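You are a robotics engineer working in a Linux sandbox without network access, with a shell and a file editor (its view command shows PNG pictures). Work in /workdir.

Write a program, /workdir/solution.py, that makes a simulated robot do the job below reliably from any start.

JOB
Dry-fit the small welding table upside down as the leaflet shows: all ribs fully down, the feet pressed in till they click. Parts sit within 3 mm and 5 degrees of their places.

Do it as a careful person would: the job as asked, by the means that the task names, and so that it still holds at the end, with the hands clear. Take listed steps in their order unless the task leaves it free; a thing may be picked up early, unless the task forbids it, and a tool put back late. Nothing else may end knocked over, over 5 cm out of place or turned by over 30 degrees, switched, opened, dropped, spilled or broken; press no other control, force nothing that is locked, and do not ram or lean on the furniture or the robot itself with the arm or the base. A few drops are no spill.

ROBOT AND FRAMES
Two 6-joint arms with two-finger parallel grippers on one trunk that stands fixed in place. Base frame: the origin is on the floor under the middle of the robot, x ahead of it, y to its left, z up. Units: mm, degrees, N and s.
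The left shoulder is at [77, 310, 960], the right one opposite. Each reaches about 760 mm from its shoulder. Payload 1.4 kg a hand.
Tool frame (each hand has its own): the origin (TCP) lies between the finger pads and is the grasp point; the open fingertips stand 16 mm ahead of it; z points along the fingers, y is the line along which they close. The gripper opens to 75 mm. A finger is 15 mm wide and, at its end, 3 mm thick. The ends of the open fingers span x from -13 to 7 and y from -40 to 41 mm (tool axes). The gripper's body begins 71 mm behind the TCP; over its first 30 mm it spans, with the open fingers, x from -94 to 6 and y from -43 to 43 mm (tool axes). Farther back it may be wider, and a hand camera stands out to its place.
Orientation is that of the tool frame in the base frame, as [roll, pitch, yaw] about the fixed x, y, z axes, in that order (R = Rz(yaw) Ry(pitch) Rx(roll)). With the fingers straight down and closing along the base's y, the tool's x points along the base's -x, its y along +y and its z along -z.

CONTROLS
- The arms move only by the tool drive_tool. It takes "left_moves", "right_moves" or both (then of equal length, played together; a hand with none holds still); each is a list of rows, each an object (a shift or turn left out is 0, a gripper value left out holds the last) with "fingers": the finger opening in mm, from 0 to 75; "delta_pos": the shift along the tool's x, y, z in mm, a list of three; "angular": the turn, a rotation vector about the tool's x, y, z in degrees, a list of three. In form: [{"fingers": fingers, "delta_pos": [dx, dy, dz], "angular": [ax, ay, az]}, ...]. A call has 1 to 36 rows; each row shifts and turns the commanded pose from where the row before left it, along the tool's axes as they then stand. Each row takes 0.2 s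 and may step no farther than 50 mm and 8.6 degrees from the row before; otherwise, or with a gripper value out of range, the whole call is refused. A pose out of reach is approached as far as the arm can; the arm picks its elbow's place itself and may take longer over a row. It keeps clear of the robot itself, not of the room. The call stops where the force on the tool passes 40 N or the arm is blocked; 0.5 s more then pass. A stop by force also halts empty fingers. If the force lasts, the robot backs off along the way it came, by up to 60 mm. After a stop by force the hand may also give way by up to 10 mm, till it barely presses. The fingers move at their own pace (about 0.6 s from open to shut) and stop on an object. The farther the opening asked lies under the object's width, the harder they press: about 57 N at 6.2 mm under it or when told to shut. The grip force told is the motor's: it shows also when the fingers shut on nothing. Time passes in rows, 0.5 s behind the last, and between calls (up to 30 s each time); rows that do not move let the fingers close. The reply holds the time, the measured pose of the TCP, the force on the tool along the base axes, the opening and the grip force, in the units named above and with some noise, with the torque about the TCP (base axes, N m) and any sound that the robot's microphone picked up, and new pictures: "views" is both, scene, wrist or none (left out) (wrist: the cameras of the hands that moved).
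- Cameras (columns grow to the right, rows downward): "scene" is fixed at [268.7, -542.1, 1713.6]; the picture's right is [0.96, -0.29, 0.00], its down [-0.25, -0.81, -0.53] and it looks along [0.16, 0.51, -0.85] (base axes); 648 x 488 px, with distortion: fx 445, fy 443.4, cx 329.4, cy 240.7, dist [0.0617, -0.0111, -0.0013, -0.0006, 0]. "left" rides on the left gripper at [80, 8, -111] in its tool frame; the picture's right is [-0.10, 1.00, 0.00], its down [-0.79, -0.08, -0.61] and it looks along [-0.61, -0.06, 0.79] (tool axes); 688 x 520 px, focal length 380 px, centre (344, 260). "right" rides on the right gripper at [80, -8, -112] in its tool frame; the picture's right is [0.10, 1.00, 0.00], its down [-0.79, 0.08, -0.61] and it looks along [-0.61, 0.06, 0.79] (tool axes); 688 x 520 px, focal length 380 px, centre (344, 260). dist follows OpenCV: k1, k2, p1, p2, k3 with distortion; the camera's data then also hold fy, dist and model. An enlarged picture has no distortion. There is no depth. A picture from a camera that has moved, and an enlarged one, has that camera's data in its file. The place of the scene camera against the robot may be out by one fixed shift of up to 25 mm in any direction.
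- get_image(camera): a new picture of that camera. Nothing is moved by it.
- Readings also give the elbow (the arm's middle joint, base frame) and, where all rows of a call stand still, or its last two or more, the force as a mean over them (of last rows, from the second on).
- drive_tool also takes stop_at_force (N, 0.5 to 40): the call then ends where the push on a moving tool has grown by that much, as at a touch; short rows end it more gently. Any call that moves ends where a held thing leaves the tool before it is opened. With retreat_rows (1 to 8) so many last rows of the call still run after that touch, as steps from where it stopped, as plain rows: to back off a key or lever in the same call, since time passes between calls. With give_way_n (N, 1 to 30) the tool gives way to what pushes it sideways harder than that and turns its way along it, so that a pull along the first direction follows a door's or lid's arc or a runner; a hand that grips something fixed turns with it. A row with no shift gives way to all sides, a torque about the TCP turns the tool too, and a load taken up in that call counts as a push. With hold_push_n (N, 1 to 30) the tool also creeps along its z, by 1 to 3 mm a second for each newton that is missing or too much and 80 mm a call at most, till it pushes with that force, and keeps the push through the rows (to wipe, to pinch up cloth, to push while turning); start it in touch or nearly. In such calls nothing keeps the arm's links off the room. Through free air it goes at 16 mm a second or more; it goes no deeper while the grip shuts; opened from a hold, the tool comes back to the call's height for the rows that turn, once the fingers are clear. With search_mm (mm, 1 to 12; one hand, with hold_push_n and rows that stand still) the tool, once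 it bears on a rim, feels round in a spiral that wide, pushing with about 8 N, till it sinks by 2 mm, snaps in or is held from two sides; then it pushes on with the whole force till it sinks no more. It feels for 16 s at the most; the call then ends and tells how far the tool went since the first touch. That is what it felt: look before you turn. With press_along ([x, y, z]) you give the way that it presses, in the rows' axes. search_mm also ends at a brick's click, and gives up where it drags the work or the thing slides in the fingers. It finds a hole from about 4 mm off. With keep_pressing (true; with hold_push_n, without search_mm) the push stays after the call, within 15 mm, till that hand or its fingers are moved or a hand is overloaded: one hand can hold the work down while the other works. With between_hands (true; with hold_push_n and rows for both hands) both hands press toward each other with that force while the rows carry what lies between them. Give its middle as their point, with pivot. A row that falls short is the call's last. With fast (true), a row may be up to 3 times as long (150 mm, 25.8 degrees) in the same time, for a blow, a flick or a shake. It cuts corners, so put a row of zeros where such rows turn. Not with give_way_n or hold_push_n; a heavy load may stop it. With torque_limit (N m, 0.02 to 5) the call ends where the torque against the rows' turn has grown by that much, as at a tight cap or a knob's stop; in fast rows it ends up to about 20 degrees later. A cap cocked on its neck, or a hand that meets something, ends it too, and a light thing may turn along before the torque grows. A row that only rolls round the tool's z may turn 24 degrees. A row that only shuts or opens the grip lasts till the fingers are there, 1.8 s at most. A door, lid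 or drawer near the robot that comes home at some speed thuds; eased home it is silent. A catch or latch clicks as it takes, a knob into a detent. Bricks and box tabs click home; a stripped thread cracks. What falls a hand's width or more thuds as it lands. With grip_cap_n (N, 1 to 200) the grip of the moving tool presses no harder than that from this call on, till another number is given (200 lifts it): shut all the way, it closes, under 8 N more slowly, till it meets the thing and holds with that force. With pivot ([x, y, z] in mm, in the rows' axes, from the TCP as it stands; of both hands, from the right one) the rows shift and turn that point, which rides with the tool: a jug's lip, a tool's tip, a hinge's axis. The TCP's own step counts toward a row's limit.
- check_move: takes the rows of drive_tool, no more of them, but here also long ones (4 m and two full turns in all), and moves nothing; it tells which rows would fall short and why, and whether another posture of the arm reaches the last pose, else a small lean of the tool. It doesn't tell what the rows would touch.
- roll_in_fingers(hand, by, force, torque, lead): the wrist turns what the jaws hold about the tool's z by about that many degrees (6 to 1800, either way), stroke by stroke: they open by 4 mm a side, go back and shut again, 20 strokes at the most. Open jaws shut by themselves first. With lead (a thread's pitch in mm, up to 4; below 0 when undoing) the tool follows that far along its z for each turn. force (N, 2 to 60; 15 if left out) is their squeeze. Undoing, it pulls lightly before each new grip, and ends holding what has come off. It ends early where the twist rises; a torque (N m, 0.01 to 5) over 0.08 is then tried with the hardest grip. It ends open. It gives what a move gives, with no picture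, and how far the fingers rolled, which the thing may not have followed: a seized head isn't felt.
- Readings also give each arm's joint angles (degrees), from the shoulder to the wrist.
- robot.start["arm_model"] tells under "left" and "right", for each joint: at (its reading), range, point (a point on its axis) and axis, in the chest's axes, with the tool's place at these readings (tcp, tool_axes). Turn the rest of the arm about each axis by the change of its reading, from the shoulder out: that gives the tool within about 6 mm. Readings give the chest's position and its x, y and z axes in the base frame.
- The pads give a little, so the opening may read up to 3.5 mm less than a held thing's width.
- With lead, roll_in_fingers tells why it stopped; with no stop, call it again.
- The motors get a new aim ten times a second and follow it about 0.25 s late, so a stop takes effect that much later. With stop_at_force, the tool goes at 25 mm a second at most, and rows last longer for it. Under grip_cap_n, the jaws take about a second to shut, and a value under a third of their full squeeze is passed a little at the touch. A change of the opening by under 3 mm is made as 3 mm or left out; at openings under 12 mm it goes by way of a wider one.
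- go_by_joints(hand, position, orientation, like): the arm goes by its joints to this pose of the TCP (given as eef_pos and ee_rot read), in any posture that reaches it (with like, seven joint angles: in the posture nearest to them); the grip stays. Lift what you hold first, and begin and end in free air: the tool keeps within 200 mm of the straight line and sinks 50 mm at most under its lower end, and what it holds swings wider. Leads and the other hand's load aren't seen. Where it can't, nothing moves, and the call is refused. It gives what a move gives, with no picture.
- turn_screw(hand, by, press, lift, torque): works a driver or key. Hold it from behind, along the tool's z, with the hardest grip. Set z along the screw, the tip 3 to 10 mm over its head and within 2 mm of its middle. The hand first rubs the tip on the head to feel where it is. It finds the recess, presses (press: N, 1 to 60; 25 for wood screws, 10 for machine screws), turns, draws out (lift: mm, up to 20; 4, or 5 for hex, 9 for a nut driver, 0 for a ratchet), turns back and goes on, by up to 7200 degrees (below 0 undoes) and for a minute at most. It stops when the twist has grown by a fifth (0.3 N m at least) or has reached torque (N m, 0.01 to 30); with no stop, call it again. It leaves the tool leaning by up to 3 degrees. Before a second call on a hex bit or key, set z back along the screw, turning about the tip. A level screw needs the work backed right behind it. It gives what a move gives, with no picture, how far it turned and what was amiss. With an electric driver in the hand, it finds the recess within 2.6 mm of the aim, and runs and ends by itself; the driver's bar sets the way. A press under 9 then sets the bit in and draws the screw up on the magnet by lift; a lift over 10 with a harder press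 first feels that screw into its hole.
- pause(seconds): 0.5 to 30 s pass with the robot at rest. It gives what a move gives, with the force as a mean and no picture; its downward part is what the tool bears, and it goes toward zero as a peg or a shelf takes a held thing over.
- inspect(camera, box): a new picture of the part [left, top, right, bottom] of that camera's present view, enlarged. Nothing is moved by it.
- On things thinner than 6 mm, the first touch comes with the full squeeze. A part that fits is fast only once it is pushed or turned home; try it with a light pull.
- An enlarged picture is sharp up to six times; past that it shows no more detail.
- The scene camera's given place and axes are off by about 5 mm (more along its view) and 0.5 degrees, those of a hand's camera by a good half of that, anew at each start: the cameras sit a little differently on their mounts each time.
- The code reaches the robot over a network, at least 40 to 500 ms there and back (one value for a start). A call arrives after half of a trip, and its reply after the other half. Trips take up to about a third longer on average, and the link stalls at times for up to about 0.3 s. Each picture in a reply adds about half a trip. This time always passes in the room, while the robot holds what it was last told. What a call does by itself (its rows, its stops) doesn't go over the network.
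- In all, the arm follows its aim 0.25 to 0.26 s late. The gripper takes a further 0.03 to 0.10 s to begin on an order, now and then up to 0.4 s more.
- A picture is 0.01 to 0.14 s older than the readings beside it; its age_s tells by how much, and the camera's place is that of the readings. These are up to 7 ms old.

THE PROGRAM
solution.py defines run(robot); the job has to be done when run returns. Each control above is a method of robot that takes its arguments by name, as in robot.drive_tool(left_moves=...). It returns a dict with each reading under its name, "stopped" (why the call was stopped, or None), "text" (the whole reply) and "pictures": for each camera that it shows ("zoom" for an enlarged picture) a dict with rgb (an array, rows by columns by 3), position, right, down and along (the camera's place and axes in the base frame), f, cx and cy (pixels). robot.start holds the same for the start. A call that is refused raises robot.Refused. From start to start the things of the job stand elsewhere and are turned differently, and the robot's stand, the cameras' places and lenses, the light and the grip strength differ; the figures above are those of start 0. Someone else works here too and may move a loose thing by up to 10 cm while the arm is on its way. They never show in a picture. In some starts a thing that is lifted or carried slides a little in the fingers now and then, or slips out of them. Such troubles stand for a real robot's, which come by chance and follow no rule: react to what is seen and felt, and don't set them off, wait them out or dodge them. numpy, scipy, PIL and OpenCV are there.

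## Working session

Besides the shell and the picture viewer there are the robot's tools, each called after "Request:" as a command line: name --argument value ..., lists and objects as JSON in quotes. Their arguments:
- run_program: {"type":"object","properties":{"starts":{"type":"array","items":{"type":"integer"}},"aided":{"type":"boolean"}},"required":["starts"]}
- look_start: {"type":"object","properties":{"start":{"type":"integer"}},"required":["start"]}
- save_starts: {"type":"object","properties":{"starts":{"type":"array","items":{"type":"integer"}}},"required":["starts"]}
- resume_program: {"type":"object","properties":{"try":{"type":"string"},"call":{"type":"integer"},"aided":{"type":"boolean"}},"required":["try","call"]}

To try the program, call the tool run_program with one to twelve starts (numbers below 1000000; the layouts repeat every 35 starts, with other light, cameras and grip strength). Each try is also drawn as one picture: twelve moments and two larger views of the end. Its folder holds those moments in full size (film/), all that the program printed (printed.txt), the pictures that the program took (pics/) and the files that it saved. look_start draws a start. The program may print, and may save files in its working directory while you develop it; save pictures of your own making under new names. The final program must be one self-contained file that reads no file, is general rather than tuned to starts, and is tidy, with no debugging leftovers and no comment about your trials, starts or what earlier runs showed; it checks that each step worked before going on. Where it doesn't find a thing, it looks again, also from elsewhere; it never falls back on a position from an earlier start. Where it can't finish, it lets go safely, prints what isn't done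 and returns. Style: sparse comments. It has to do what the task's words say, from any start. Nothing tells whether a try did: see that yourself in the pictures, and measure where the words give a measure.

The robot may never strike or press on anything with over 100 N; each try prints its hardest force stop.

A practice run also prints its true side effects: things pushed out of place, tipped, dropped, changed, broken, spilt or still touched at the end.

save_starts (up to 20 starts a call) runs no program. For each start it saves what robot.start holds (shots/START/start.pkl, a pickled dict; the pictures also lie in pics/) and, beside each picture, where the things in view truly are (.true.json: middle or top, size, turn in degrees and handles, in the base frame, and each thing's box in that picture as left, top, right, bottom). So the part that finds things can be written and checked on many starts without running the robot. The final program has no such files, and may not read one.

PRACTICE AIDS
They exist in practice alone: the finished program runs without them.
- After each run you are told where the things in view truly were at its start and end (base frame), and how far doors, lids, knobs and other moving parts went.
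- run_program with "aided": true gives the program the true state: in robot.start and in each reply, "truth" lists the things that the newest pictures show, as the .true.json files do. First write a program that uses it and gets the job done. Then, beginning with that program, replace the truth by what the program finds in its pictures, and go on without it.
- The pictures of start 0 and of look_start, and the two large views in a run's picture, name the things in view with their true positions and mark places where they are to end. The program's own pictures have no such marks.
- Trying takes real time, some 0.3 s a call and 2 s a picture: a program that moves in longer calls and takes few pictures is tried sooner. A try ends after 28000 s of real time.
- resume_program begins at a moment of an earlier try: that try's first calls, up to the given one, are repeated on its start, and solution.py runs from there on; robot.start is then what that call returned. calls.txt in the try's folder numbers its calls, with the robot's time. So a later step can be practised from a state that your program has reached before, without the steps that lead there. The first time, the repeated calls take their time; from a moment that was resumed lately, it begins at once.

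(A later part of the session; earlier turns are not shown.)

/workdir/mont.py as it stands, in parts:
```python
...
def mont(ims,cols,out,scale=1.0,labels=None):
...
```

```bash
cd /workdir && W=230 ./L 34 43 . 100000 | grep -B7 -m1 "stopped on its way"; echo; W=150 ./L 34 49 . 100000 | grep -B60 -m1 "Jammed" | grep -vE 'still|plate|go ' ; echo;  W=150 ./L 34 46 . 100000 | grep -B70 -m1 "Jammed" | grep -E 'HOP|seen|poised|landed|pushed|upright'
```

```text
2061 5794 spot cross 0.85 70.54 0.85 [-0.7 -1.3 0.5 0.1 -0.1 0.1] #478
2062 5798   still [-0.2 0.6 -1.0] [0.7 2.3 -0.5 0.3 -0.7 -1.7]
2063 5803 at grasp [1.7 -0.7 0.2 0.1 0.2 -0.2]
2064 5805 gripped 4.60 [1.6 -0.3 0.2 0.0 0.1 -0.1]
2065 5807 TROUBLE Lost cross pick
2065 5807 go left 2 40.00
2066 5808 REPLY drive_tool stopped in row 1 (right hand): the held thing left the tool; the commanded pose is now the measured one stopped in row 1 (right hand): the held thing left the tool; the commanded pose is now the measured
2068 5810 TROUBLE Trouble('the arm was stopped on its way') [<FrameSummary file solution.py, line 1819 in search>]

427 1052 pressed 0.93 331.53 [2.4 -0.3 -0.4 -0.2 -0.1 0.1] #139
427 1052 held leg 0.87 79.83 [-0.4 0.2 0.3 -0.1 -0.2 0.2] [0.3 0.1 0.2 0.1 0.2 0.2] #139 #140
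427 1052 held leg 0.78 77.28 [-2.0 0.4 2.9 -0.1 -0.2 0.1] [0.6 0.2 0.4 0.1 0.2 0.3] #139 #140
427 1052 seen [-14.8 -2.9 39.0 -0.1 1.7 0.5]
430 1062 poised [1.6 0.8 47.9 3.0 -3.0 -0.0]
432 1062 held leg 0.87 74.55 [-0.9 0.0 0.7 0.0 -0.1 0.2] [0.3 0.1 0.2 0.1 0.2 0.2] #141 #142
432 1062 held leg 0.81 109.75 [-2.7 0.7 1.8 -0.4 -0.7 -0.1] [0.3 0.1 0.2 0.1 0.2 0.3] #141 #142
435 1074 poised [1.7 0.9 46.6 2.9 -2.9 -0.1]
436 1076 landed [-2.6 -0.4 41.8 2.8 -2.4 -0.1]
437 1080 pushed [-10.9 -3.0 41.8 2.6 -1.4 0.0]
438 1083 upright [-8.1 -1.3 40.1 -0.2 1.3 0.2]
440 1083 pressed 0.92 302.34 [2.2 -0.3 -0.5 -0.2 0.1 0.1] #143
440 1083 held leg 0.85 79.37 [0.4 0.2 -0.5 -0.2 0.1 0.1] [0.4 0.1 0.3 0.1 0.2 0.2] #143 #144
440 1083 held leg 0.84 80.73 [1.1 0.3 -2.6 -0.2 1.1 0.4] [0.4 0.1 0.3 0.1 0.2 0.3] #143 #144
440 1083 seen [-10.1 -1.3 39.3 -0.1 1.4 0.4]
442 1089 poised [1.0 1.1 46.6 3.0 -2.9 0.1]
444 1089 held leg 0.81 72.98 [0.4 -0.1 -0.2 0.1 0.0 0.1] [0.4 0.1 0.3 0.1 0.2 0.2] #145 #146
444 1089 held leg 0.90 85.85 [-2.0 0.6 1.5 -0.3 -0.7 0.1] [0.3 0.2 0.2 0.1 0.2 0.3] #145 #146
447 1101 poised [2.2 1.1 47.0 2.9 -3.0 0.0]
448 1104 landed [1.3 2.1 43.1 3.1 -3.0 0.0]
449 1107 pushed [-3.7 -12.8 42.8 1.0 -2.5 -0.2]
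450 1110 upright [-6.9 -8.6 41.0 -1.2 0.9 -0.0]
452 1110 pressed 0.94 261.20 [0.3 -2.1 -0.4 0.2 0.3 0.1] #147
452 1110 held leg 0.85 77.90 [0.6 -0.2 -0.3 0.2 -0.2 0.0] [0.3 0.1 0.2 0.1 0.2 0.2] #147 #148
452 1110 held leg 0.88 77.92 [1.2 -0.4 -0.7 0.3 0.0 0.2] [0.4 0.1 0.2 0.1 0.2 0.3] #147 #148
452 1110 seen [-7.0 -10.9 40.9 -1.1 1.0 -0.1]
454 1116 poised [1.5 1.8 47.7 2.9 -3.0 0.2]
456 1116 held leg 0.86 78.42 [-0.7 0.2 0.4 -0.2 0.2 -0.4] [0.3 0.1 0.2 0.1 0.2 0.2] #149 #150
456 1116 held leg 0.86 78.45 [-1.4 0.2 0.9 -0.3 -0.1 -0.6] [0.4 0.2 0.2 0.1 0.2 0.3] #149 #150
459 1128 poised [0.7 0.4 46.0 2.8 -2.8 0.0]
460 1131 landed [0.8 0.6 43.2 2.8 -2.8 -0.0]
461 1134 pushed [-3.8 -11.8 43.1 1.1 -2.4 -0.5]
462 1137 upright [-8.0 -6.2 41.1 -0.7 1.3 0.2]
464 1137 pressed 0.93 282.52 [0.7 -1.7 -0.2 0.1 0.1 0.1] #151
464 1137 held leg 0.86 99.55 [1.2 -0.4 -0.8 0.2 0.1 0.1] [0.3 0.1 0.2 0.1 0.2 0.2] #151 #152
464 1137 held leg 0.88 93.35 [1.9 -0.6 -1.4 0.4 0.5 0.1] [0.4 0.1 0.3 0.1 0.2 0.3] #151 #152
464 1137 seen [-8.0 -7.9 40.2 -0.6 1.6 0.2]

500 1321 seen [2.6 0.2 5.1 -0.2 -1.7 0.8]
502 1329 poised [1.0 1.0 44.6 2.8 -2.8 -0.1]
505 1334 poised [1.2 1.1 46.6 2.9 -2.9 0.1]
506 1336 landed [2.0 0.6 41.9 2.9 -3.0 -0.1]
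507 1340 pushed [3.4 -1.3 37.3 2.8 -3.2 0.0]
508 1343 upright [1.6 0.5 30.0 0.3 -0.1 -0.0]
515 1356 seen [1.8 0.1 4.8 0.1 -0.6 -0.2]
517 1364 poised [1.3 1.6 45.2 2.8 -2.8 0.2]
521 1373 poised [0.8 1.5 48.1 3.1 -3.0 0.2]
522 1375 landed [2.2 0.4 40.3 2.9 -3.2 -0.1]
523 1379 pushed [2.6 -2.9 38.2 2.7 -3.3 -0.2]
524 1382 upright [1.1 -0.3 29.1 0.1 -0.0 -0.2]
531 1395 seen [2.2 -0.3 4.7 0.0 -0.6 0.4]
533 1404 poised [1.7 0.9 45.8 2.9 -3.0 0.0]
538 1416 poised [1.8 1.1 46.5 2.9 -2.9 -0.1]
539 1418 landed [2.6 0.0 41.6 2.9 -3.2 -0.1]
540 1422 pushed [3.8 -1.8 39.3 2.7 -3.3 -0.1]
541 1425 upright [2.0 -0.1 30.3 0.2 -0.2 -0.0]
548 1438 seen [2.0 -0.1 4.5 -0.2 -0.4 0.5]
```

```bash
cd /workdir && cat mont.py; W=170 ./L 34 49 . 100000 | awk '$1>=405 && $1<=427' | grep -vE 'still' | head -24; W=170 ./L 34 49 . 100000 | awk '$1>=465 && $1<=520' | grep -E 'HOP|seen|poised|landed|pushed|upright|held|set down'; python mont.py runs/034_start49/ov/{149,150,151,152}.jpg
```

```text
import sys,cv2,numpy as np
def mont(ims,cols,out,scale=1.0,labels=None):
    ims=[cv2.imread(i) if isinstance(i,str) else i for i in ims]
    ims=[cv2.resize(i,None,fx=scale,fy=scale,interpolation=cv2.INTER_AREA if scale<1 else cv2.INTER_CUBIC) if scale!=1 else i.copy() for i in ims]
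    h=max(i.shape[0] for i in ims); w=max(i.shape[1] for i in ims)
    rows=(len(ims)+cols-1)//cols
    M=np.zeros((rows*h,cols*w,3),np.uint8)
    for k,i in enumerate(ims):
        if i.ndim==2: i=cv2.cvtColor(i,cv2.COLOR_GRAY2BGR)
        if labels: cv2.putText(i,str(labels[k]),(4,16),0,0.55,(0,255,255),1,cv2.LINE_AA)
        M[k//cols*h:k//cols*h+i.shape[0],k%cols*w:k%cols*w+i.shape[1]]=i
    cv2.imwrite(out,M)
if __name__=='__main__':
    fs=sys.argv[4:]
    mont(fs,int(sys.argv[2]),sys.argv[1],float(sys.argv[3]),[f.split('/')[-1][:-4] for f in fs])
405 988 plate 0.94 481.39 3.59 [0.5 -0.1 0.3 0.0 0.2 0.0] [0.1 -0.0 0.0] #132
405 988 plate 0.88 534.94 0.10 [-0.1 -0.1 -0.0 0.0 -0.0 -0.0] [-0.1 0.1 -0.0] #133
405 988 check leg False 0.97 97.32 [0.1 0.1 0.1 -0.2 0.1 -0.3] #132 #133
405 988 check leg True 0.99 97.17 [0.1 0.2 0.1 -0.4 0.2 -0.3] #132 #133
405 988 HOP leg left True 4.86 [399.2 402.5 861.8] [294.4 -119.1 866.0] [-1.7 -20.0] 30.00 [0.0 0.0 0.0]
405 988 go left 44 14.34
407 996 spot leg 1.00 86.10 0.95 [1.1 -0.2 -0.4 -0.1 -0.2 0.4] #134
409 1005 at grasp [1.2 -0.1 0.5 -0.0 0.2 -0.0]
410 1007 gripped 29.40 [1.2 -0.1 0.4 -0.0 0.3 -0.0]
411 1008 go right 30 40.00
412 1013 go left 71 19.69
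414 1023 watch 2.45 1.00 0.00 [373.6 -306.2 936.0]
414 1023 go right 20 40.00
417 1029 plate 0.89 325.26 0.09 [-0.0 0.2 0.1 -0.0 0.0 -0.0] [-0.0 -0.0 -0.0] #136
417 1029 plate 0.94 227.56 1.95 [0.3 -0.5 0.2 0.0 0.2 0.0] [0.1 -0.0 0.0] #135
417 1029 held leg 0.87 87.57 [2.5 0.1 -1.0 -0.1 0.4 -0.4] [0.4 0.1 0.2 0.1 0.2 0.3] #135 #136
417 1029 held leg 0.92 83.71 [7.2 -0.5 -4.4 0.4 1.9 0.9] [0.4 0.1 0.2 0.1 0.2 0.3] #135 #136
418 1034 poised [0.8 1.0 45.8 2.9 -2.7 -0.1]
420 1034 plate 0.88 313.64 0.06 [-0.1 -0.1 -0.1 -0.0 -0.0 -0.0] [-0.0 0.0 -0.0] #138
420 1034 plate 0.92 259.79 0.25 [-0.2 0.3 0.0 0.0 -0.0 0.0] [0.1 0.1 0.0] #137
420 1034 held leg 0.84 96.50 [0.5 -0.0 -0.5 -0.0 0.3 0.1] [0.3 0.1 0.2 0.1 0.2 0.2] #137 #138
420 1034 held leg 0.82 96.09 [2.0 -0.2 -1.8 0.1 1.8 -0.0] [0.4 0.2 0.2 0.1 0.2 0.3] #137 #138
422 1043 poised [1.8 1.9 48.4 3.0 -3.1 0.0]
423 1045 landed [-2.4 -0.2 41.1 2.6 -2.3 0.0]
466 1139 held leg 0.83 55.47 [-0.6 0.1 0.5 0.0 -0.0 -0.1] [0.4 0.2 0.2 0.1 0.2 0.3] #153
466 1139 held leg 0.90 55.40 [-1.6 0.2 1.1 -0.1 -0.4 -0.3] [0.5 0.2 0.3 0.1 0.2 0.5] #153
469 1152 held leg 0.96 55.48 [-2.1 -0.1 1.6 -0.0 -0.5 -0.2] [0.4 0.2 0.2 0.1 0.2 0.4] #154
471 1158 set down [0.5 0.3 -1.1 -0.1 0.1 0.2]
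474 1168 HOP leg left True 4.98 [338.3 444.7 858.9] [294.2 -118.8 866.0] [-2.5 -30.0] 30.00 [0.0 0.0 0.0]
484 1198 held leg 0.88 91.15 [1.4 0.1 -0.7 -0.4 -0.3 -0.4] [0.4 0.1 0.2 0.1 0.2 0.3] #156 #157
484 1198 held leg 0.88 86.43 [3.0 0.1 -2.5 -0.5 -0.1 -0.4] [0.5 0.1 0.2 0.1 0.2 0.3] #156 #157
486 1207 poised [0.6 0.6 47.2 2.9 -2.8 0.0]
488 1207 held leg 0.81 66.17 [0.3 0.2 -0.4 -0.0 0.4 0.4] [0.6 0.1 0.3 0.1 0.3 0.2] #158 #159
488 1207 held leg 0.88 96.19 [1.2 0.1 -0.7 -0.0 0.7 0.6] [0.5 0.1 0.3 0.1 0.2 0.3] #158 #159
491 1219 poised [0.1 2.2 45.4 2.9 -2.9 0.1]
492 1222 landed [0.9 2.3 44.6 3.0 -3.0 0.1]
493 1225 pushed [-3.5 -11.2 44.6 1.2 -2.5 -0.2]
494 1228 upright [-5.1 -8.4 42.5 -1.3 0.6 0.0]
496 1228 held leg 0.86 90.00 [0.4 0.0 -0.1 0.0 -0.3 0.2] [0.5 0.1 0.3 0.1 0.4 0.2] #160 #161
496 1228 held leg 0.87 90.31 [0.2 -0.0 0.0 0.1 -0.7 0.3] [0.6 0.1 0.3 0.1 0.5 0.2] #160 #161
496 1228 seen [-4.3 -10.4 42.3 -1.3 0.3 0.2]
499 1238 poised [0.6 1.1 46.1 2.9 -2.9 0.1]
501 1238 held leg 0.91 69.77 [-0.3 0.2 -1.1 -0.1 -0.0 0.1] [0.6 0.1 0.3 0.1 0.3 0.2] #162 #163
501 1238 held leg 0.85 74.92 [0.7 0.3 -1.0 -0.2 0.5 0.4] [0.5 0.1 0.2 0.1 0.2 0.3] #162 #163
504 1250 poised [-0.0 1.1 46.5 2.9 -2.8 0.1]
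505 1253 landed [-0.4 0.7 43.0 2.8 -2.7 0.1]
506 1256 pushed [-8.2 -4.0 43.5 2.4 -1.9 0.2]
507 1259 upright [-8.1 -4.0 41.3 -0.4 1.1 0.2]
509 1259 held leg 0.85 81.47 [-0.2 -0.0 1.3 0.1 0.1 0.1] [0.4 0.1 0.2 0.1 0.2 0.2] #164 #165
509 1259 held leg 0.91 73.18 [0.8 -0.2 4.9 0.2 1.9 -0.1] [1.0 0.1 0.2 0.1 0.5 0.3] #164 #165
509 1259 seen [-13.5 -2.7 46.1 -0.2 3.1 0.3]
511 1265 poised [0.9 1.7 46.4 3.0 -2.9 0.1]
513 1265 held leg 0.95 65.29 [0.2 0.2 -0.2 -0.2 0.2 0.0] [0.8 0.1 0.2 0.1 0.5 0.2] #166 #167
515 1273 poised [1.7 1.7 47.3 2.9 -3.0 0.1]
516 1276 landed [4.3 2.6 46.9 3.2 -3.4 0.0]
517 1279 pushed [0.9 -2.6 40.1 2.7 -2.9 -0.2]
518 1282 upright [-0.7 -0.5 32.4 -0.0 0.4 -0.0]Traceback (most recent call last):
  File "/workdir/mont.py", line 15, in <module>
    mont(fs,int(sys.argv[2]),sys.argv[1],float(sys.argv[3]),[f.split('/')[-1][:-4] for f in fs])
            ~~~^^^^^^^^^^^^^
ValueError: invalid literal for int() with base 10: 'runs/034_start49/ov/150.jpg'
```

View /workdir/v/m.png

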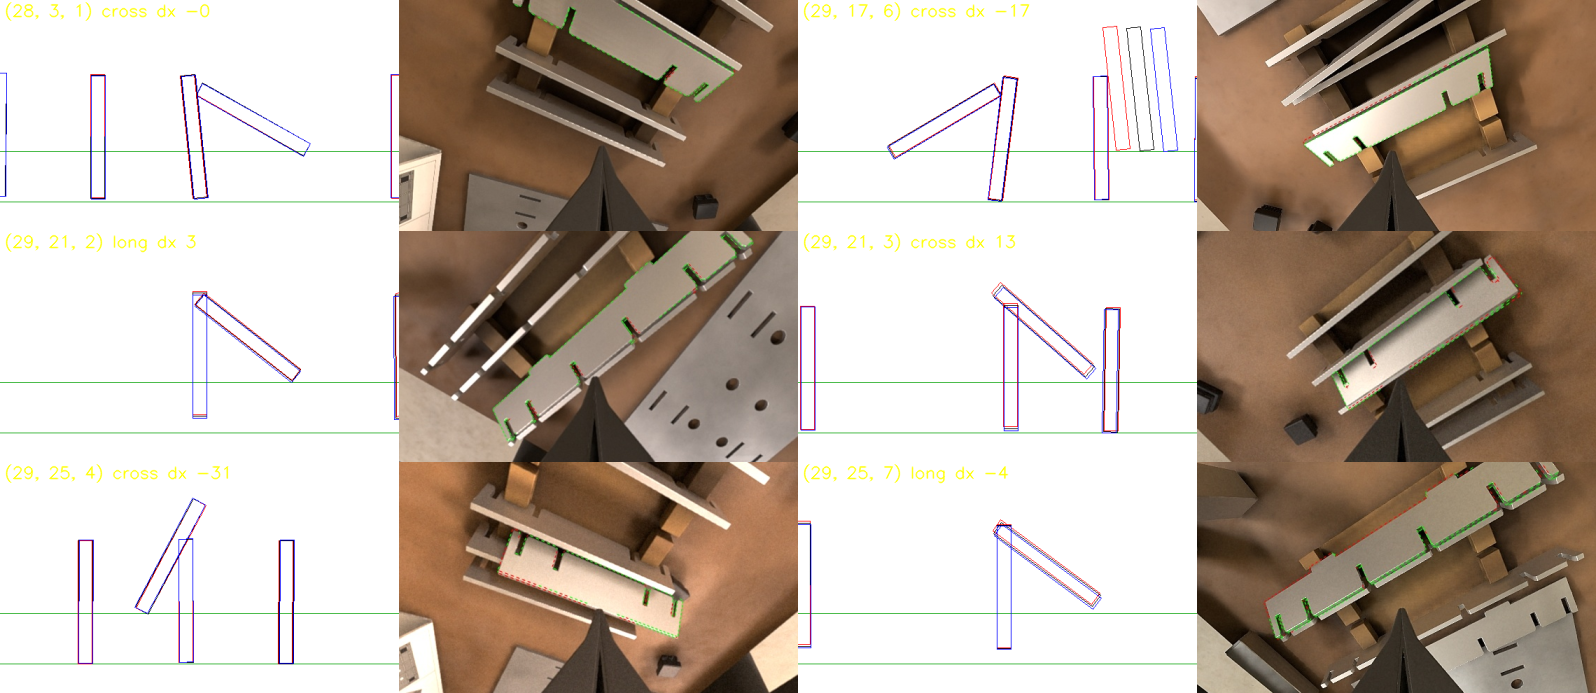

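```bash
cd /workdir && python mont.py v/m.png 2 1 runs/034_start49/ov/{135,136,149,150}.jpg
```

```text
(no output)
```

View /workdir/v/m.png

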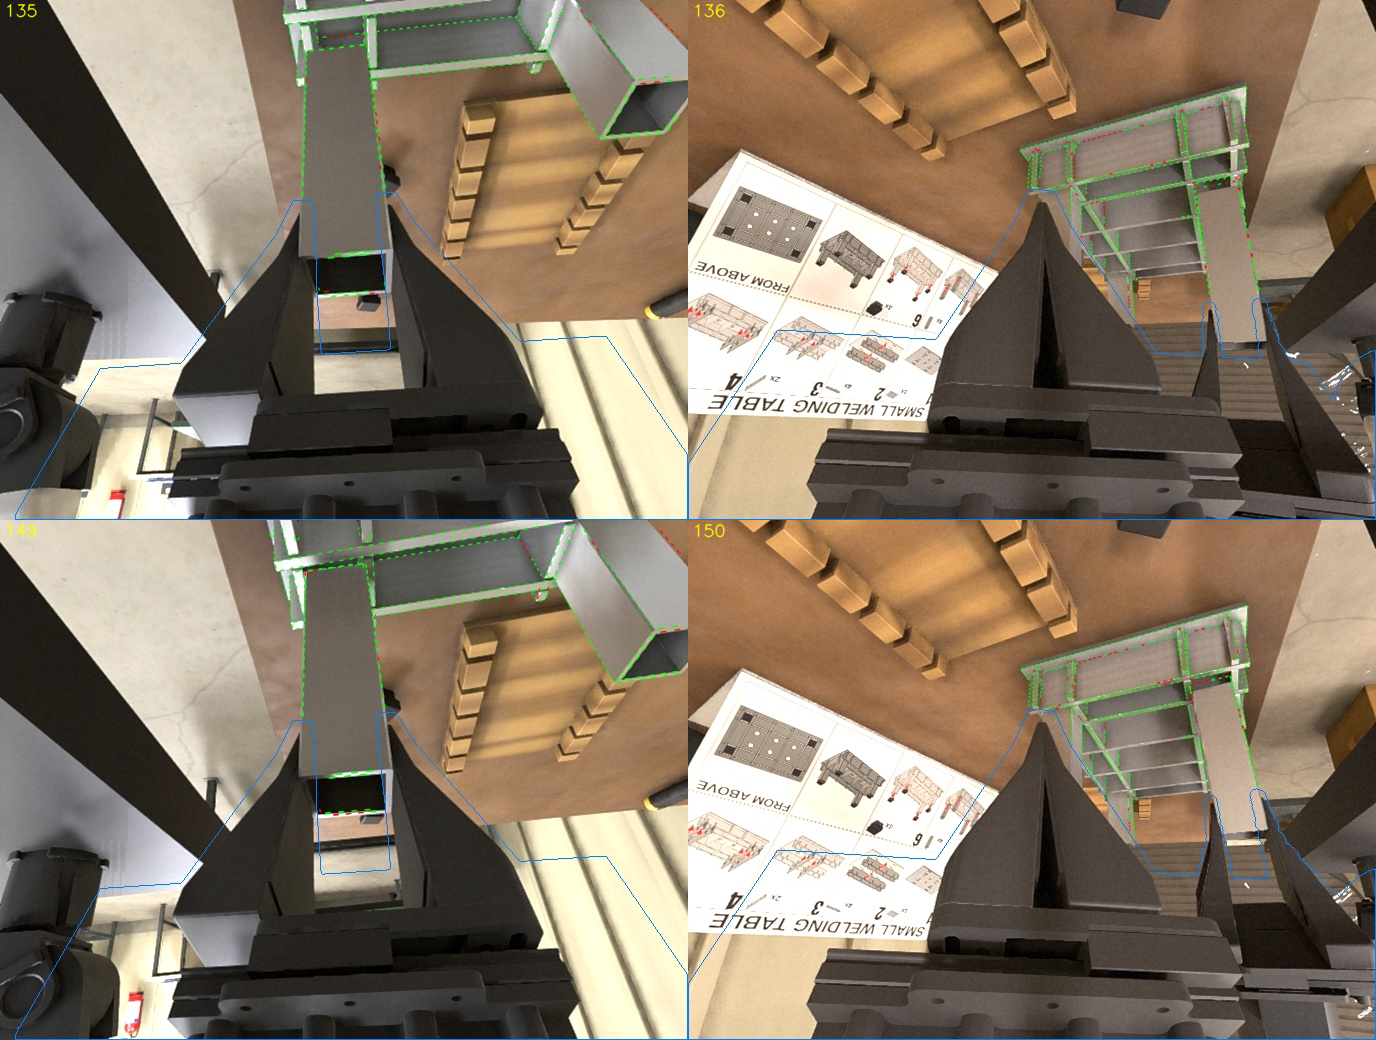

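```bash
cd /workdir && python - <<'E'
import cv2
from mont import mont
ims=[cv2.resize(cv2.imread(f'runs/034_start49/ov/{k}.jpg')[140:370,450:640],None,fx=2.6,fy=2.6,interpolation=cv2.INTER_CUBIC) for k in (136,150,157)]
mont(ims,3,'v/m.png')
E
cat src/fit.py
```

```text
def twist(T):
    return np.r_[T[:3, 3], rotv(T)]


def spread(*sigmas):
    return np.diag(np.square(np.array(sigmas, float)))


def pivoting(T, cov):
    """The covariance of a pose that varies along the axes and about the origin of a frame T fixed in it."""
    A = np.eye(6)
    A[:3, 3:] = np.radians(np.cross(np.eye(3), T[:3, 3]))
    A = A @ block_diag(T[:3, :3], T[:3, :3])
    return A @ cov @ A.T


class Node:
    """A pose on its parent, with the value and covariance (own axes, mm and degrees) expected of it."""

    def __init__(self, T, cov=None, parent=None):
        self.parent = parent
        self.expect(T, cov)

    def expect(self, T, cov):
        self.T, self.T0, self.cov, self.post = T.copy(), T.copy(), cov, cov

    def chain(self):
        return (self.parent.chain() if self.parent else []) + [self]

    @property
    def world(self):
        return self.parent.world @ self.T if self.parent else self.T


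class Part(Node):
    def __init__(self, kind, T, cov=None, parent=None, shape=None):
        super().__init__(T, cov, parent)
        self.kind, self.shape, self.searches = kind, shape or SHAPES[kind], 0

    @property
    def middle(self):
        return apply(self.world, self.shape.hull.mean(0))


def gripper_hulls(gap):
    """Convex pieces of the fingers and the gripper's body, in the tool frame."""
    levels = [(16.5, -4, 3), (-6, -16, 7.5), (-58, -70, 24), (-72, -94, 26)]
    hulls = [[(x, y, z) for x in (-94, 14) for y in (-52, 52) for z in (-62, -90)]]
    for side in (-1, 1):
        for pair in zip(levels, levels[1:]):
            hulls.append([(x, side * (gap / 2 + y), z) for z, back, thick in pair for x in (back, 7) for y in (0, thick)])
    return np.array(hulls, float)


class View:
    """A hand camera's picture; tool is the node of that hand's true pose."""

    def __init__(self, picture, tool, mount, gap):
        self.rgb, self.tool, self.mount = picture['rgb'], tool, mount
        self.f, self.centre = picture['f'], np.array([picture['cx'], picture['cy']]) - 0.5
        self.log = cv2.GaussianBlur(np.log(self.rgb.astype(np.float32) + 12), (0, 0), 0.7)
        self.size = np.array(self.rgb.shape[1::-1])
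        mask = np.zeros(self.rgb.shape[:2], np.uint8)
        for hull in gripper_hulls(gap):
            cv2.fillConvexPoly(mask, cv2.convexHull(self.pixels(apply(inv(mount), hull)).astype(np.int32)), 1)
        grow = 2 * int(self.f / 65) + 1
        self.clear = cv2.dilate(mask, np.ones((grow, grow), np.uint8)) == 0

    @property
    def camera(self):
        return self.tool.world @ self.mount

    def pixels(self, P):
        return self.centre + self.f * P[..., :2] / np.maximum(P[..., 2:], 5)

    def project(self, P):
        return self.pixels(apply(inv(self.camera), P))

    def cover(self, centres, radii):
        """Blanks out some balls."""
        P, mask = apply(inv(self.camera), centres), np.zeros(self.clear.shape, np.uint8)
        for uv, p, r in zip(self.pixels(P), P, radii):
            if p[2] > r + 10:
                cv2.circle(mask, np.clip(uv, -5000, 5000).astype(int), int((r + 2) * self.f * np.linalg.norm(p) / p[2] ** 2) + 2, 1, -1)
        self.clear &= mask == 0

    def shows(self, uv, border=3):
        inside = np.all((uv > border) & (uv < self.size - 1 - border), -1)
        ij = np.clip(uv, 0, self.size - 1).astype(int)
        return inside & self.clear[ij[..., 1], ij[..., 0]]


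def hidden(P, eye, parts, shrink=0.25):
    """Which of the points P are behind a part when seen from the eye."""
    out = np.zeros(len(P), bool)
    for part in parts:
        U = inv(part.world)
        o, d = apply(U, eye), (P - eye) @ U[:3, :3].T
        d = 1 / np.where(np.abs(d) < 1e-6, 1e-6, d)
        boxes = part.shape.boxes + [[shrink], [-shrink]]
        todo = np.flatnonzero(~out)
        for B in (part.shape.hull[None], boxes):
            a, b = (B[:, 0] - o) * d[todo, None], (B[:, 1] - o) * d[todo, None]
            near, far = np.minimum(a, b).max(-1), np.maximum(a, b).min(-1)
            todo = todo[((near < far) & (near < 1) & (far > 0)).any(1)]
        out[todo] = True
    return out


class Edges:
    """The edge pieces of some parts that a view should show, and the picture's edges beside each."""

    def __init__(self, view, parts, screens):
        self.view, self.parts = view, parts
        eye, rows = view.camera[:3, 3], [np.zeros((0, 10))]
        for k, part in enumerate(parts):
            S, W = part.shape.pieces, part.world
            ray = apply(inv(W), eye) - S[:, :3]
            a, b = (S[:, 6:9] * ray).sum(1) > 0, (S[:, 9:12] * ray).sum(1) > 0
            S = S[np.where(S[:, 12] > 0, a | b, a & b)]
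            rows.append(np.c_[np.full(len(S), k), S[:, :3], apply(W, S[:, :3]), S[:, 3:6] @ W[:3, :3].T])
        R = np.vstack(rows)
        a, b = view.project(R[:, 4:7] - R[:, 7:] / 2), view.project(R[:, 4:7] + R[:, 7:] / 2)
        ahead = apply(inv(view.camera), R[:, 4:7])[:, 2] > 25
        keep = np.flatnonzero(ahead & view.shows(a) & view.shows(b) & (np.linalg.norm(b - a, axis=1) > 1.5))
        keep = keep[~hidden(R[keep, 4:7], eye, screens)]
        uv, along = view.project(R[keep, 4:7]), (b - a)[keep]
        length = np.linalg.norm(along, axis=1)
        normal = along[:, ::-1] * [-1, 1] / length[:, None]
        i, j = cKDTree(uv).query_pairs(10, output_type='ndarray').T
        apart = np.abs(((uv[j] - uv[i]) * normal[i]).sum(1))
        beside = np.abs(((uv[j] - uv[i]) * along[i]).sum(1)) < 0.6 * length[i] ** 2
        merged = beside & (apart > 0.5) & (apart < 2.2) & (np.abs((normal[i] * normal[j]).sum(1)) > 0.9)
        alone = np.ones(len(keep), bool)
        alone[i[merged]] = alone[j[merged]] = False
        self.owner, self.local = R[keep[alone], 0].astype(int), R[keep[alone], 1:4]
        self.uv, self.along, self.normal = uv[alone], along[alone], normal[alone]
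        self.weight = np.clip(length[alone] / 8, 0.25, 1)

    def search(self, reach, keep=6):
        self.peak, self.strength = np.zeros((2, len(self.uv), keep))
        if not len(self.uv):
            return
        t = np.arange(-reach - 2, reach + 3)
        at = self.uv[:, None] + self.normal[:, None] * t[:, None]
        profile = 0
        for s in np.linspace(-0.36, 0.36, 5):
            grid = (at + s * self.along[:, None]).astype(np.float32)
            profile = profile + cv2.remap(self.view.log, grid, None, cv2.INTER_LINEAR, borderMode=cv2.BORDER_REPLICATE) / 5
        d = (profile[:, 2:] - profile[:, :-2]) / 2
        grey = d.mean(-1)
        g = np.sqrt(grey ** 2 + 2 * ((d - grey[..., None]) ** 2).mean(-1))
        a, b, c = g[:, :-2], g[:, 1:-1], g[:, 2:]
        top = np.where((b > a) & (b >= c) & self.view.shows(at[:, 2:-2], 1), b, 0)
        place = t[2:-2] + 0.5 * (a - c) / np.minimum(a - 2 * b + c, -1e-6)
        best = np.argsort(-top, 1)[:, :keep]
        top = np.take_along_axis(top, best, 1)
        self.peak = np.take_along_axis(place, best, 1)
        self.strength = top ** 2 / (top ** 2 + 0.018 ** 2) * (0.6 + 0.4 * top / (top[:, :1] + 1e-6))

    def linear(self, nodes):
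        """How far each piece now lies from where it was sought, and how that changes with the nodes."""
        view, U = self.view, inv(self.view.camera)
        P, J = np.zeros((len(self.uv), 3)), np.zeros((len(self.uv), 6 * len(nodes)))
        for k, part in enumerate(self.parts):
            P[self.owner == k] = apply(U @ part.world, self.local[self.owner == k])
        n = self.normal
        grad = view.f / P[:, 2:] * np.c_[n, -(n * P[:, :2]).sum(1) / P[:, 2]]
        for i, node in enumerate(nodes):
            sign = np.array([float(node in p.chain()) for p in self.parts])[self.owner] - (node is view.tool)
            M = U @ node.world
            J[:, 6 * i:6 * i + 6] = sign[:, None] * np.c_[grad @ M[:3, :3], np.radians(np.cross(P - M[:3, 3], grad)) @ M[:3, :3]]
        return ((view.pixels(P) - self.uv) * n).sum(1), J

    def support(self):
        """The strength of the picture's edge under each piece."""
        return ((np.abs(self.peak - self.linear([])[0][:, None]) < 1.2) * self.strength).max(1)

    def match(self, parts=None, least=0.2):
        """The share of the pieces that lie on an edge of the picture, and their number."""
        good = self.support() > least
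        use = np.isin(self.owner, [k for k, p in enumerate(self.parts) if parts is None or p in parts])
        w = self.weight[use]
        return float(w @ good[use] / max(w.sum(), 1e-6)), float(w.sum())


def best_offset(t0, J, peak, strength, weight, reach, rng):
    """Anneals over the whitened offset z for the most edge under the pieces at t0 + J z."""
    if len(t0) > 350:
        pick = rng.choice(len(t0), 350, replace=False)
        t0, J, peak, strength, weight = t0[pick], J[pick], peak[pick], strength[pick], weight[pick]
    _, s, Vt = np.linalg.svd(np.vstack([J / np.sqrt(len(J)), 1e-4 * np.eye(J.shape[1])]), full_matrices=False)
    A = (J @ Vt.T).astype(np.float32)
    grid = np.arange(-reach - 3, reach + 3.1, 0.5)
    base = np.arange(len(t0)) * len(grid)
    Z = rng.normal(size=(2500, len(s))) * np.minimum(1, 3 * s) * 1.2
    blur = max(s[0] / 3, 1.2)
    while True:
        table = (strength[..., None] * np.exp(-0.5 * ((grid - peak[..., None]) / blur) ** 2)).max(1)
        table = ((table - 0.5 * table.mean(1, keepdims=True)) * weight[:, None]).astype(np.float32).ravel()
        for _ in range(2):
            index = np.clip((t0 - grid[0] + Z.astype(np.float32) @ A.T) * 2 + 0.5, 0, len(grid) - 1).astype(np.int32)
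            score = table[base + index].sum(1) - 0.5 * (Z ** 2).sum(1)
            elite = []
            for i in np.argsort(-score)[:300]:
                if not elite or np.linalg.norm((Z[elite] - Z[i]) * s, axis=1).min() > 0.6 * blur:
                    elite.append(i)
                    if len(elite) == 24:
                        break
            top = Z[elite]
            step = np.minimum(0.55 * blur / s, 0.6)
            Z = np.vstack([top, np.repeat(top, 36, 0) + rng.normal(size=(36 * len(top), len(s))) * step])
        if blur < 1.0:
            return top[0] @ Vt
        blur /= 1.6


def fit(views, parts, nodes, screens=None):
    """Moves the nodes till the parts' edges lie on those of the views. Returns the views' Edges."""
    screens = parts if screens is None else screens
    cov = block_diag(*[n.cov for n in nodes])
    prior, rng = np.linalg.inv(cov), np.random.default_rng(0)

    def step(delta):
        for n, d in zip(nodes, delta.reshape(-1, 6)):
            n.T = n.T @ frame(d[:3], d[3:])

    def gather(sets):
        t, J = (np.concatenate(x) for x in zip(*[e.linear(nodes) for e in sets]))
        return (t, J, *(np.concatenate([getattr(e, k) for e in sets]) for k in ('peak', 'strength', 'weight')))

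    root = np.linalg.cholesky(block_diag(*[n.post for n in nodes]))
    for scale in (1.0, 0.3):
        sets = [Edges(v, parts, screens) for v in views]
        sigma = np.concatenate([np.linalg.norm(e.linear(nodes)[1] @ root, axis=1) for e in sets]) * scale
        if len(sigma) < 4 or np.percentile(sigma, 90) < 0.8:
            break
        reach = int(np.clip(3 * np.percentile(sigma, 90), 6, 90))
        for e in sets:
            e.search(reach, 6 + reach // 10)
        t, J, peak, strength, weight = gather(sets)
        step(scale * root @ best_offset(t, scale * J @ root, peak, strength, weight, reach, rng))
    for widths in ((2.0, 1.4, 1.0), (1.0, 0.8, 0.7, 0.7)):
        sets = [Edges(v, parts, screens) for v in views]
        for e in sets:
            e.search(6, 4)
        for width in widths:
            t, J, peak, strength, weight = gather(sets)
            off = peak - t[:, None]
            like = strength * np.exp(-0.5 * (off / width) ** 2)
            pick = like.argmax(1)[:, None]
            off, like = np.take_along_axis(off, pick, 1)[:, 0], np.take_along_axis(like, pick, 1)[:, 0]
            w = weight * like / (like + 0.15) / 0.8 ** 2
            H = J.T @ (J * w[:, None]) + prior
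            step(np.linalg.solve(H, J.T @ (w * off) - prior @ np.concatenate([twist(inv(n.T0) @ n.T) for n in nodes])))
    post = np.linalg.inv(H)
    for i, n in enumerate(nodes):
        n.post = post[6 * i:6 * i + 6, 6 * i:6 * i + 6]
    return sets
```

View /workdir/v/m.png

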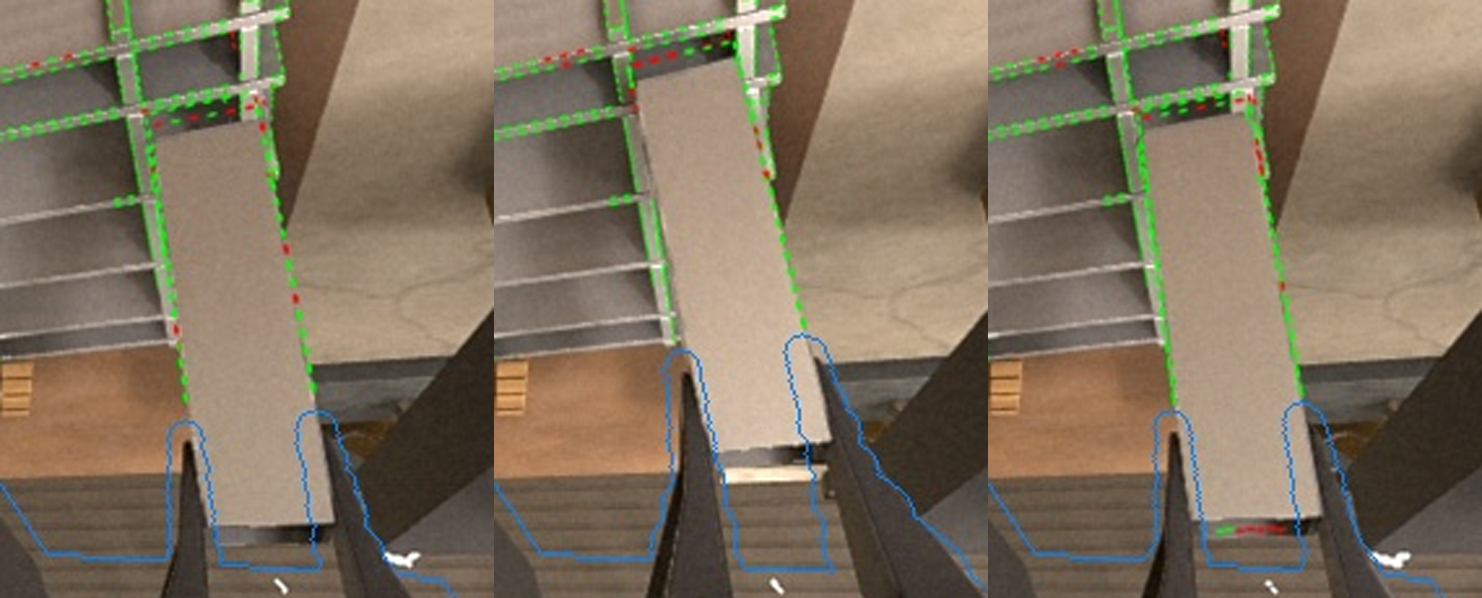

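```bash
cd /workdir && W=150 ./L 34 46 'SEEK|HOP|meeting|offered|TROUBLE|REPLY' 1000 | awk '$1>=280 && $1<=400'; echo; W=150 ./L 34 50 'SEEK|HOP|meeting|offered|TROUBLE|REPLY|spot' 1000 | awk '$1>=95 && $1<=310'; cat src/exp_drop.py
```

```text
300 738 HOP cross right True 6.24 [558.4 -446.0 790.3] [339.3 15.9 790.0] [-1.7 -20.0] 5.00 [0.0 0.0 0.0]
308 763 REPLY drive_tool stopped in row 5 (right hand): the held thing left the tool; the commanded pose is now the measured one stopped in row 5 (rig
310 765 TROUBLE Lost cross insert
323 807 SEEK cross 273.49 0.77 696.86 [552.8 -409.6 768.8] 90.43
323 807 meeting 7.44 [315.9 -8.2 1052.7] [5.7 7.0 -4.4] [5.7 -7.1 -4.1]
323 807 HOP cross right False 9.49 [548.0 -388.1 768.6] False [4.2 113.4] 44.00 [0.0 0.0 0.0]
331 851 meeting 7.10 [315.9 -8.2 1052.7] [5.6 7.0 -4.4] [5.7 -7.1 -4.1]
336 868 offered 0.90 95.38 [0.1 -1.3 0.9 0.9 0.6 0.3] #108
351 916 HOP cross left True 3.35 [251.0 421.4 783.5] [339.3 15.9 790.0] [-0.9 -10.0] 5.00 [0.0 0.0 0.0]
379 985 HOP cross right True 8.31 [564.8 -481.5 792.5] [337.6 51.8 790.0] [-15.7 -20.0] 5.00 [0.0 0.0 0.0]

100 231 HOP long left True 5.00 [408.4 173.5 798.0] [360.4 -96.1 790.0] [-1.7 -20.0] 5.00 [0.0 0.0 0.0]
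102 238 spot long 0.87 74.52 0.84 [-0.0 -0.6 0.8 -0.2 0.3 -0.0] #41
107 259 REPLY drive_tool stopped in row 35 (left hand): the held thing left the tool; the commanded pose is now the measured one stopped in row 35 (le
109 260 TROUBLE Lost long insert
123 308 SEEK long 258.38 0.85 990.42 [360.1 -95.5 765.6] 0.38
123 308 HOP long right True 3.81 [360.1 -95.7 790.1] [360.4 -96.1 790.0] [-0.9 -10.0] 5.00 [0.0 0.0 0.0]
126 343 spot long 0.96 70.54 0.86 [2.2 0.8 0.4 -1.1 -0.4 -0.1] #48
148 398 HOP long left True 6.67 [409.6 137.0 797.4] [358.6 -131.6 790.0] [-2.5 -30.0] 5.00 [0.0 0.0 0.0]
152 412 spot long 0.86 67.64 0.85 [5.8 -0.3 0.5 -1.1 0.6 -0.1] #57
175 471 HOP cross right True 3.77 [437.8 -231.8 793.3] [396.5 -48.6 790.0] [-1.7 -20.0] 5.00 [0.0 0.0 0.0]
178 486 spot cross 0.90 64.15 0.90 [-2.0 0.8 0.4 0.1 0.1 -0.0] #66
206 556 HOP cross right True 3.34 [444.1 -266.6 792.3] [330.0 -44.9 790.0] [-0.9 -10.0] 5.00 [0.0 0.0 0.0]
208 564 spot cross 0.80 59.42 0.79 [8.9 0.5 0.1 -0.7 0.2 0.1] #75
233 625 HOP cross right True 6.06 [450.0 -302.3 792.6] [497.9 -54.9 790.0] [-1.7 -20.0] 5.00 [0.0 0.0 0.0]
236 636 spot cross 0.86 65.37 0.86 [8.1 0.0 0.3 -0.2 0.4 0.1] #84
265 710 HOP cross right True 4.77 [455.8 -337.7 792.7] [462.7 -52.4 790.0] [-1.7 -20.0] 5.00 [0.0 0.0 0.0]
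268 720 spot cross 1.00 42.35 1.00 [2.1 0.1 0.3 -0.3 0.1 0.1] #93
272 733 REPLY drive_tool stopped in row 8 (right hand): the held thing left the tool; the commanded pose is now the measured one stopped in row 8 (rig
274 734 TROUBLE Lost cross pick
288 783 SEEK cross 291.73 0.93 565.05 [457.3 -337.4 769.9] 0.22
288 783 HOP cross right True 4.78 [457.3 -337.3 792.0] [462.7 -52.4 790.0] [-1.7 -20.0] 5.00 [0.0 0.0 0.0]
290 814 spot cross 0.98 70.50 0.98 [0.6 -0.2 0.5 -0.1 0.0 -0.3] #100
def experiment(robot, job=None):
    job = Job(robot); job.survey(0); scene = job.scene
    rng = np.random.default_rng(int(abs(robot.start['left_eef_pos'][0] * 1000 + robot.start['right_eef_pos'][1] * 77)))
    scene.missing = []
    for kind in ('foot', 'foot', 'leg', 'long', 'cross', 'foot', 'cross', 'long', 'leg', 'foot'):
        parts = [p for p in scene.loose if p.kind == kind]
        for i in rng.permutation(len(parts)):
            hop = hop_aside(scene, job.arms, parts[i])
            if hop: break
        if not hop: continue
        try:
            job.pick(hop); arm = hop.arm
            to = scene.plate.T[:3, 3] - arm.tool.T[:3, 3]; to[2] = 0; to /= np.linalg.norm(to)
            T = shifted(arm.tool.T, rng.uniform(10, 60) * UP)
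            arm.line(T, step=15)
            U = T @ frame(w=rng.normal(size=3) * ((25, 25, 10) if kind == 'foot' else (7, 4, 8)))
            U = shifted(U, to * rng.uniform(0, 90) + rng.normal(size=3) * (12, 12, 0) + 10 * UP)
            if arm.room(arm.joints_for(U)) < 3 or not job.reach(arm, U):
                U = shifted(T, to * 25); arm.line(U)
            qs = np.array([arm.q] * 3)
            part, arm.held = arm.held, None
            arm.play(qs, fingers=60); arm.load = 0.0
        except Lost as e:
            part = e.args[0]; note('natural')
        except Trouble as e:
            note('TROUBLE', repr(e)); continue
        part.T, part.parent = part.world, None
        scene.missing.append(part)
        first = _S['pic']
        job.circle(part.T[:3, 3])
        note('DROP', kind, first + 1, _S['pic'], part.T[:3, 3])
        checkpoint(job)
    for arm in job.arms: job.park(arm)
    checkpoint(job)
```

```bash
cd /workdir && grep -H -E 'find plate' runs/*/log.txt | awk '{n=NF; if (($(n-5)+0)^2>0 || 1) print}' | grep -vE '\[-?0\.[0-9] -?0\.[0-9] |\[-?[01]\.[0-9] -?[01]\.[0-9] ' | cut -c6-140 | head; grep -H -E 'TROUBLE' runs/02[0-7]*/log.txt runs/034*/log.txt | grep -v start43 | cut -c6-110 | awk -F: '!s[$1]++' | head -50
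```

```text
026_start2/log.txt:597 1579 find plate [7.9 7.9 5.9 3.3 7.1] [1.2 2.0 -0.0 0.0 0.0 -0.2]
026_start5/log.txt:734 2172 find plate [6.0 6.0 4.8 4.8 5.4] [-2.1 1.2 -0.0 0.0 -0.0 -0.1]
027_start41/log.txt:515 1462 find plate [6.8 6.8 5.5 4.8 5.1] [0.6 -2.3 0.0 0.0 -0.0 -0.3]
027_start41/log.txt:563 1566 find plate [6.4 6.4 4.3 4.8 4.9] [0.6 2.0 0.0 0.0 0.0 -0.2]
027_start41/log.txt:611 1670 find plate [6.0 6.1 5.1 4.8 4.3] [-1.6 -2.9 -0.0 -0.0 -0.0 0.2]
033_start46/log.txt:619 1626 find plate [8.6 8.6 8.6 5.9 5.7] [-0.9 -2.3 -0.0 -0.0 0.0 0.1]
034_start38/log.txt:101 191 find plate [2.1 8.9 5.2 4.4 5.0] [-39.1 -31.6 0.0 0.0 0.0 0.0]
034_start43/log.txt:3923 10872 find plate [7.2 7.2 5.4 5.7 5.0] [0.0 -2.5 0.0 -0.0 -0.0 0.0]
034_start43/log.txt:3971 10964 find plate [6.3 6.3 5.5 4.9 5.6] [2.4 0.6 0.0 -0.0 0.0 -0.0]
034_start43/log.txt:4019 11056 find plate [6.9 6.9 4.9 4.9 5.2] [0.2 2.3 0.0 0.0 -0.0 0.1]
026_start0/log.txt:57 125 TROUBLE Trouble('no free way') 4
026_start2/log.txt:572 1524 TROUBLE Trouble('it does not click') 3
026_start3/log.txt:557 1432 TROUBLE Trouble('a part is not where it was') 4
026_start4/log.txt:225 561 TROUBLE Trouble('a part or its place is out of reach') 2
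026_start5/log.txt:542 1737 TROUBLE Trouble('a part or its place is out of reach') 2
026_start6/log.txt:50 100 TROUBLE Trouble('a part or its place is out of reach') 2
027_start35/log.txt:298 715 TROUBLE Lost(<<run_path>.Part object at 0x7f28cdee1b50>) 8
027_start41/log.txt:467 1353 TROUBLE Trouble('a part or its place is out of reach') 2
027_start44/log.txt:443 1143 TROUBLE Trouble('a part is not where it was') 4
027_start45/log.txt:523 1324 TROUBLE Lost(<<run_path>.Part object at 0x7f6522aee0d0>) 8
027_start46/log.txt:394 1011 TROUBLE Lost(<<run_path>.Part object at 0x7fb20e6c1ad0>) 8
034_start38/log.txt:53 106 TROUBLE Trouble('the plate is not where it was') [<FrameSummary file solution.
034_start46/log.txt:310 765 TROUBLE Lost cross insert
034_start47/log.txt:53 108 TROUBLE Trouble('the plate is not where it was') [<FrameSummary file solution.
034_start49/log.txt:465 1139 TROUBLE Jammed('a part does not go in') [<FrameSummary file solution.py, lin
034_start50/log.txt:109 260 TROUBLE Lost long insert
```

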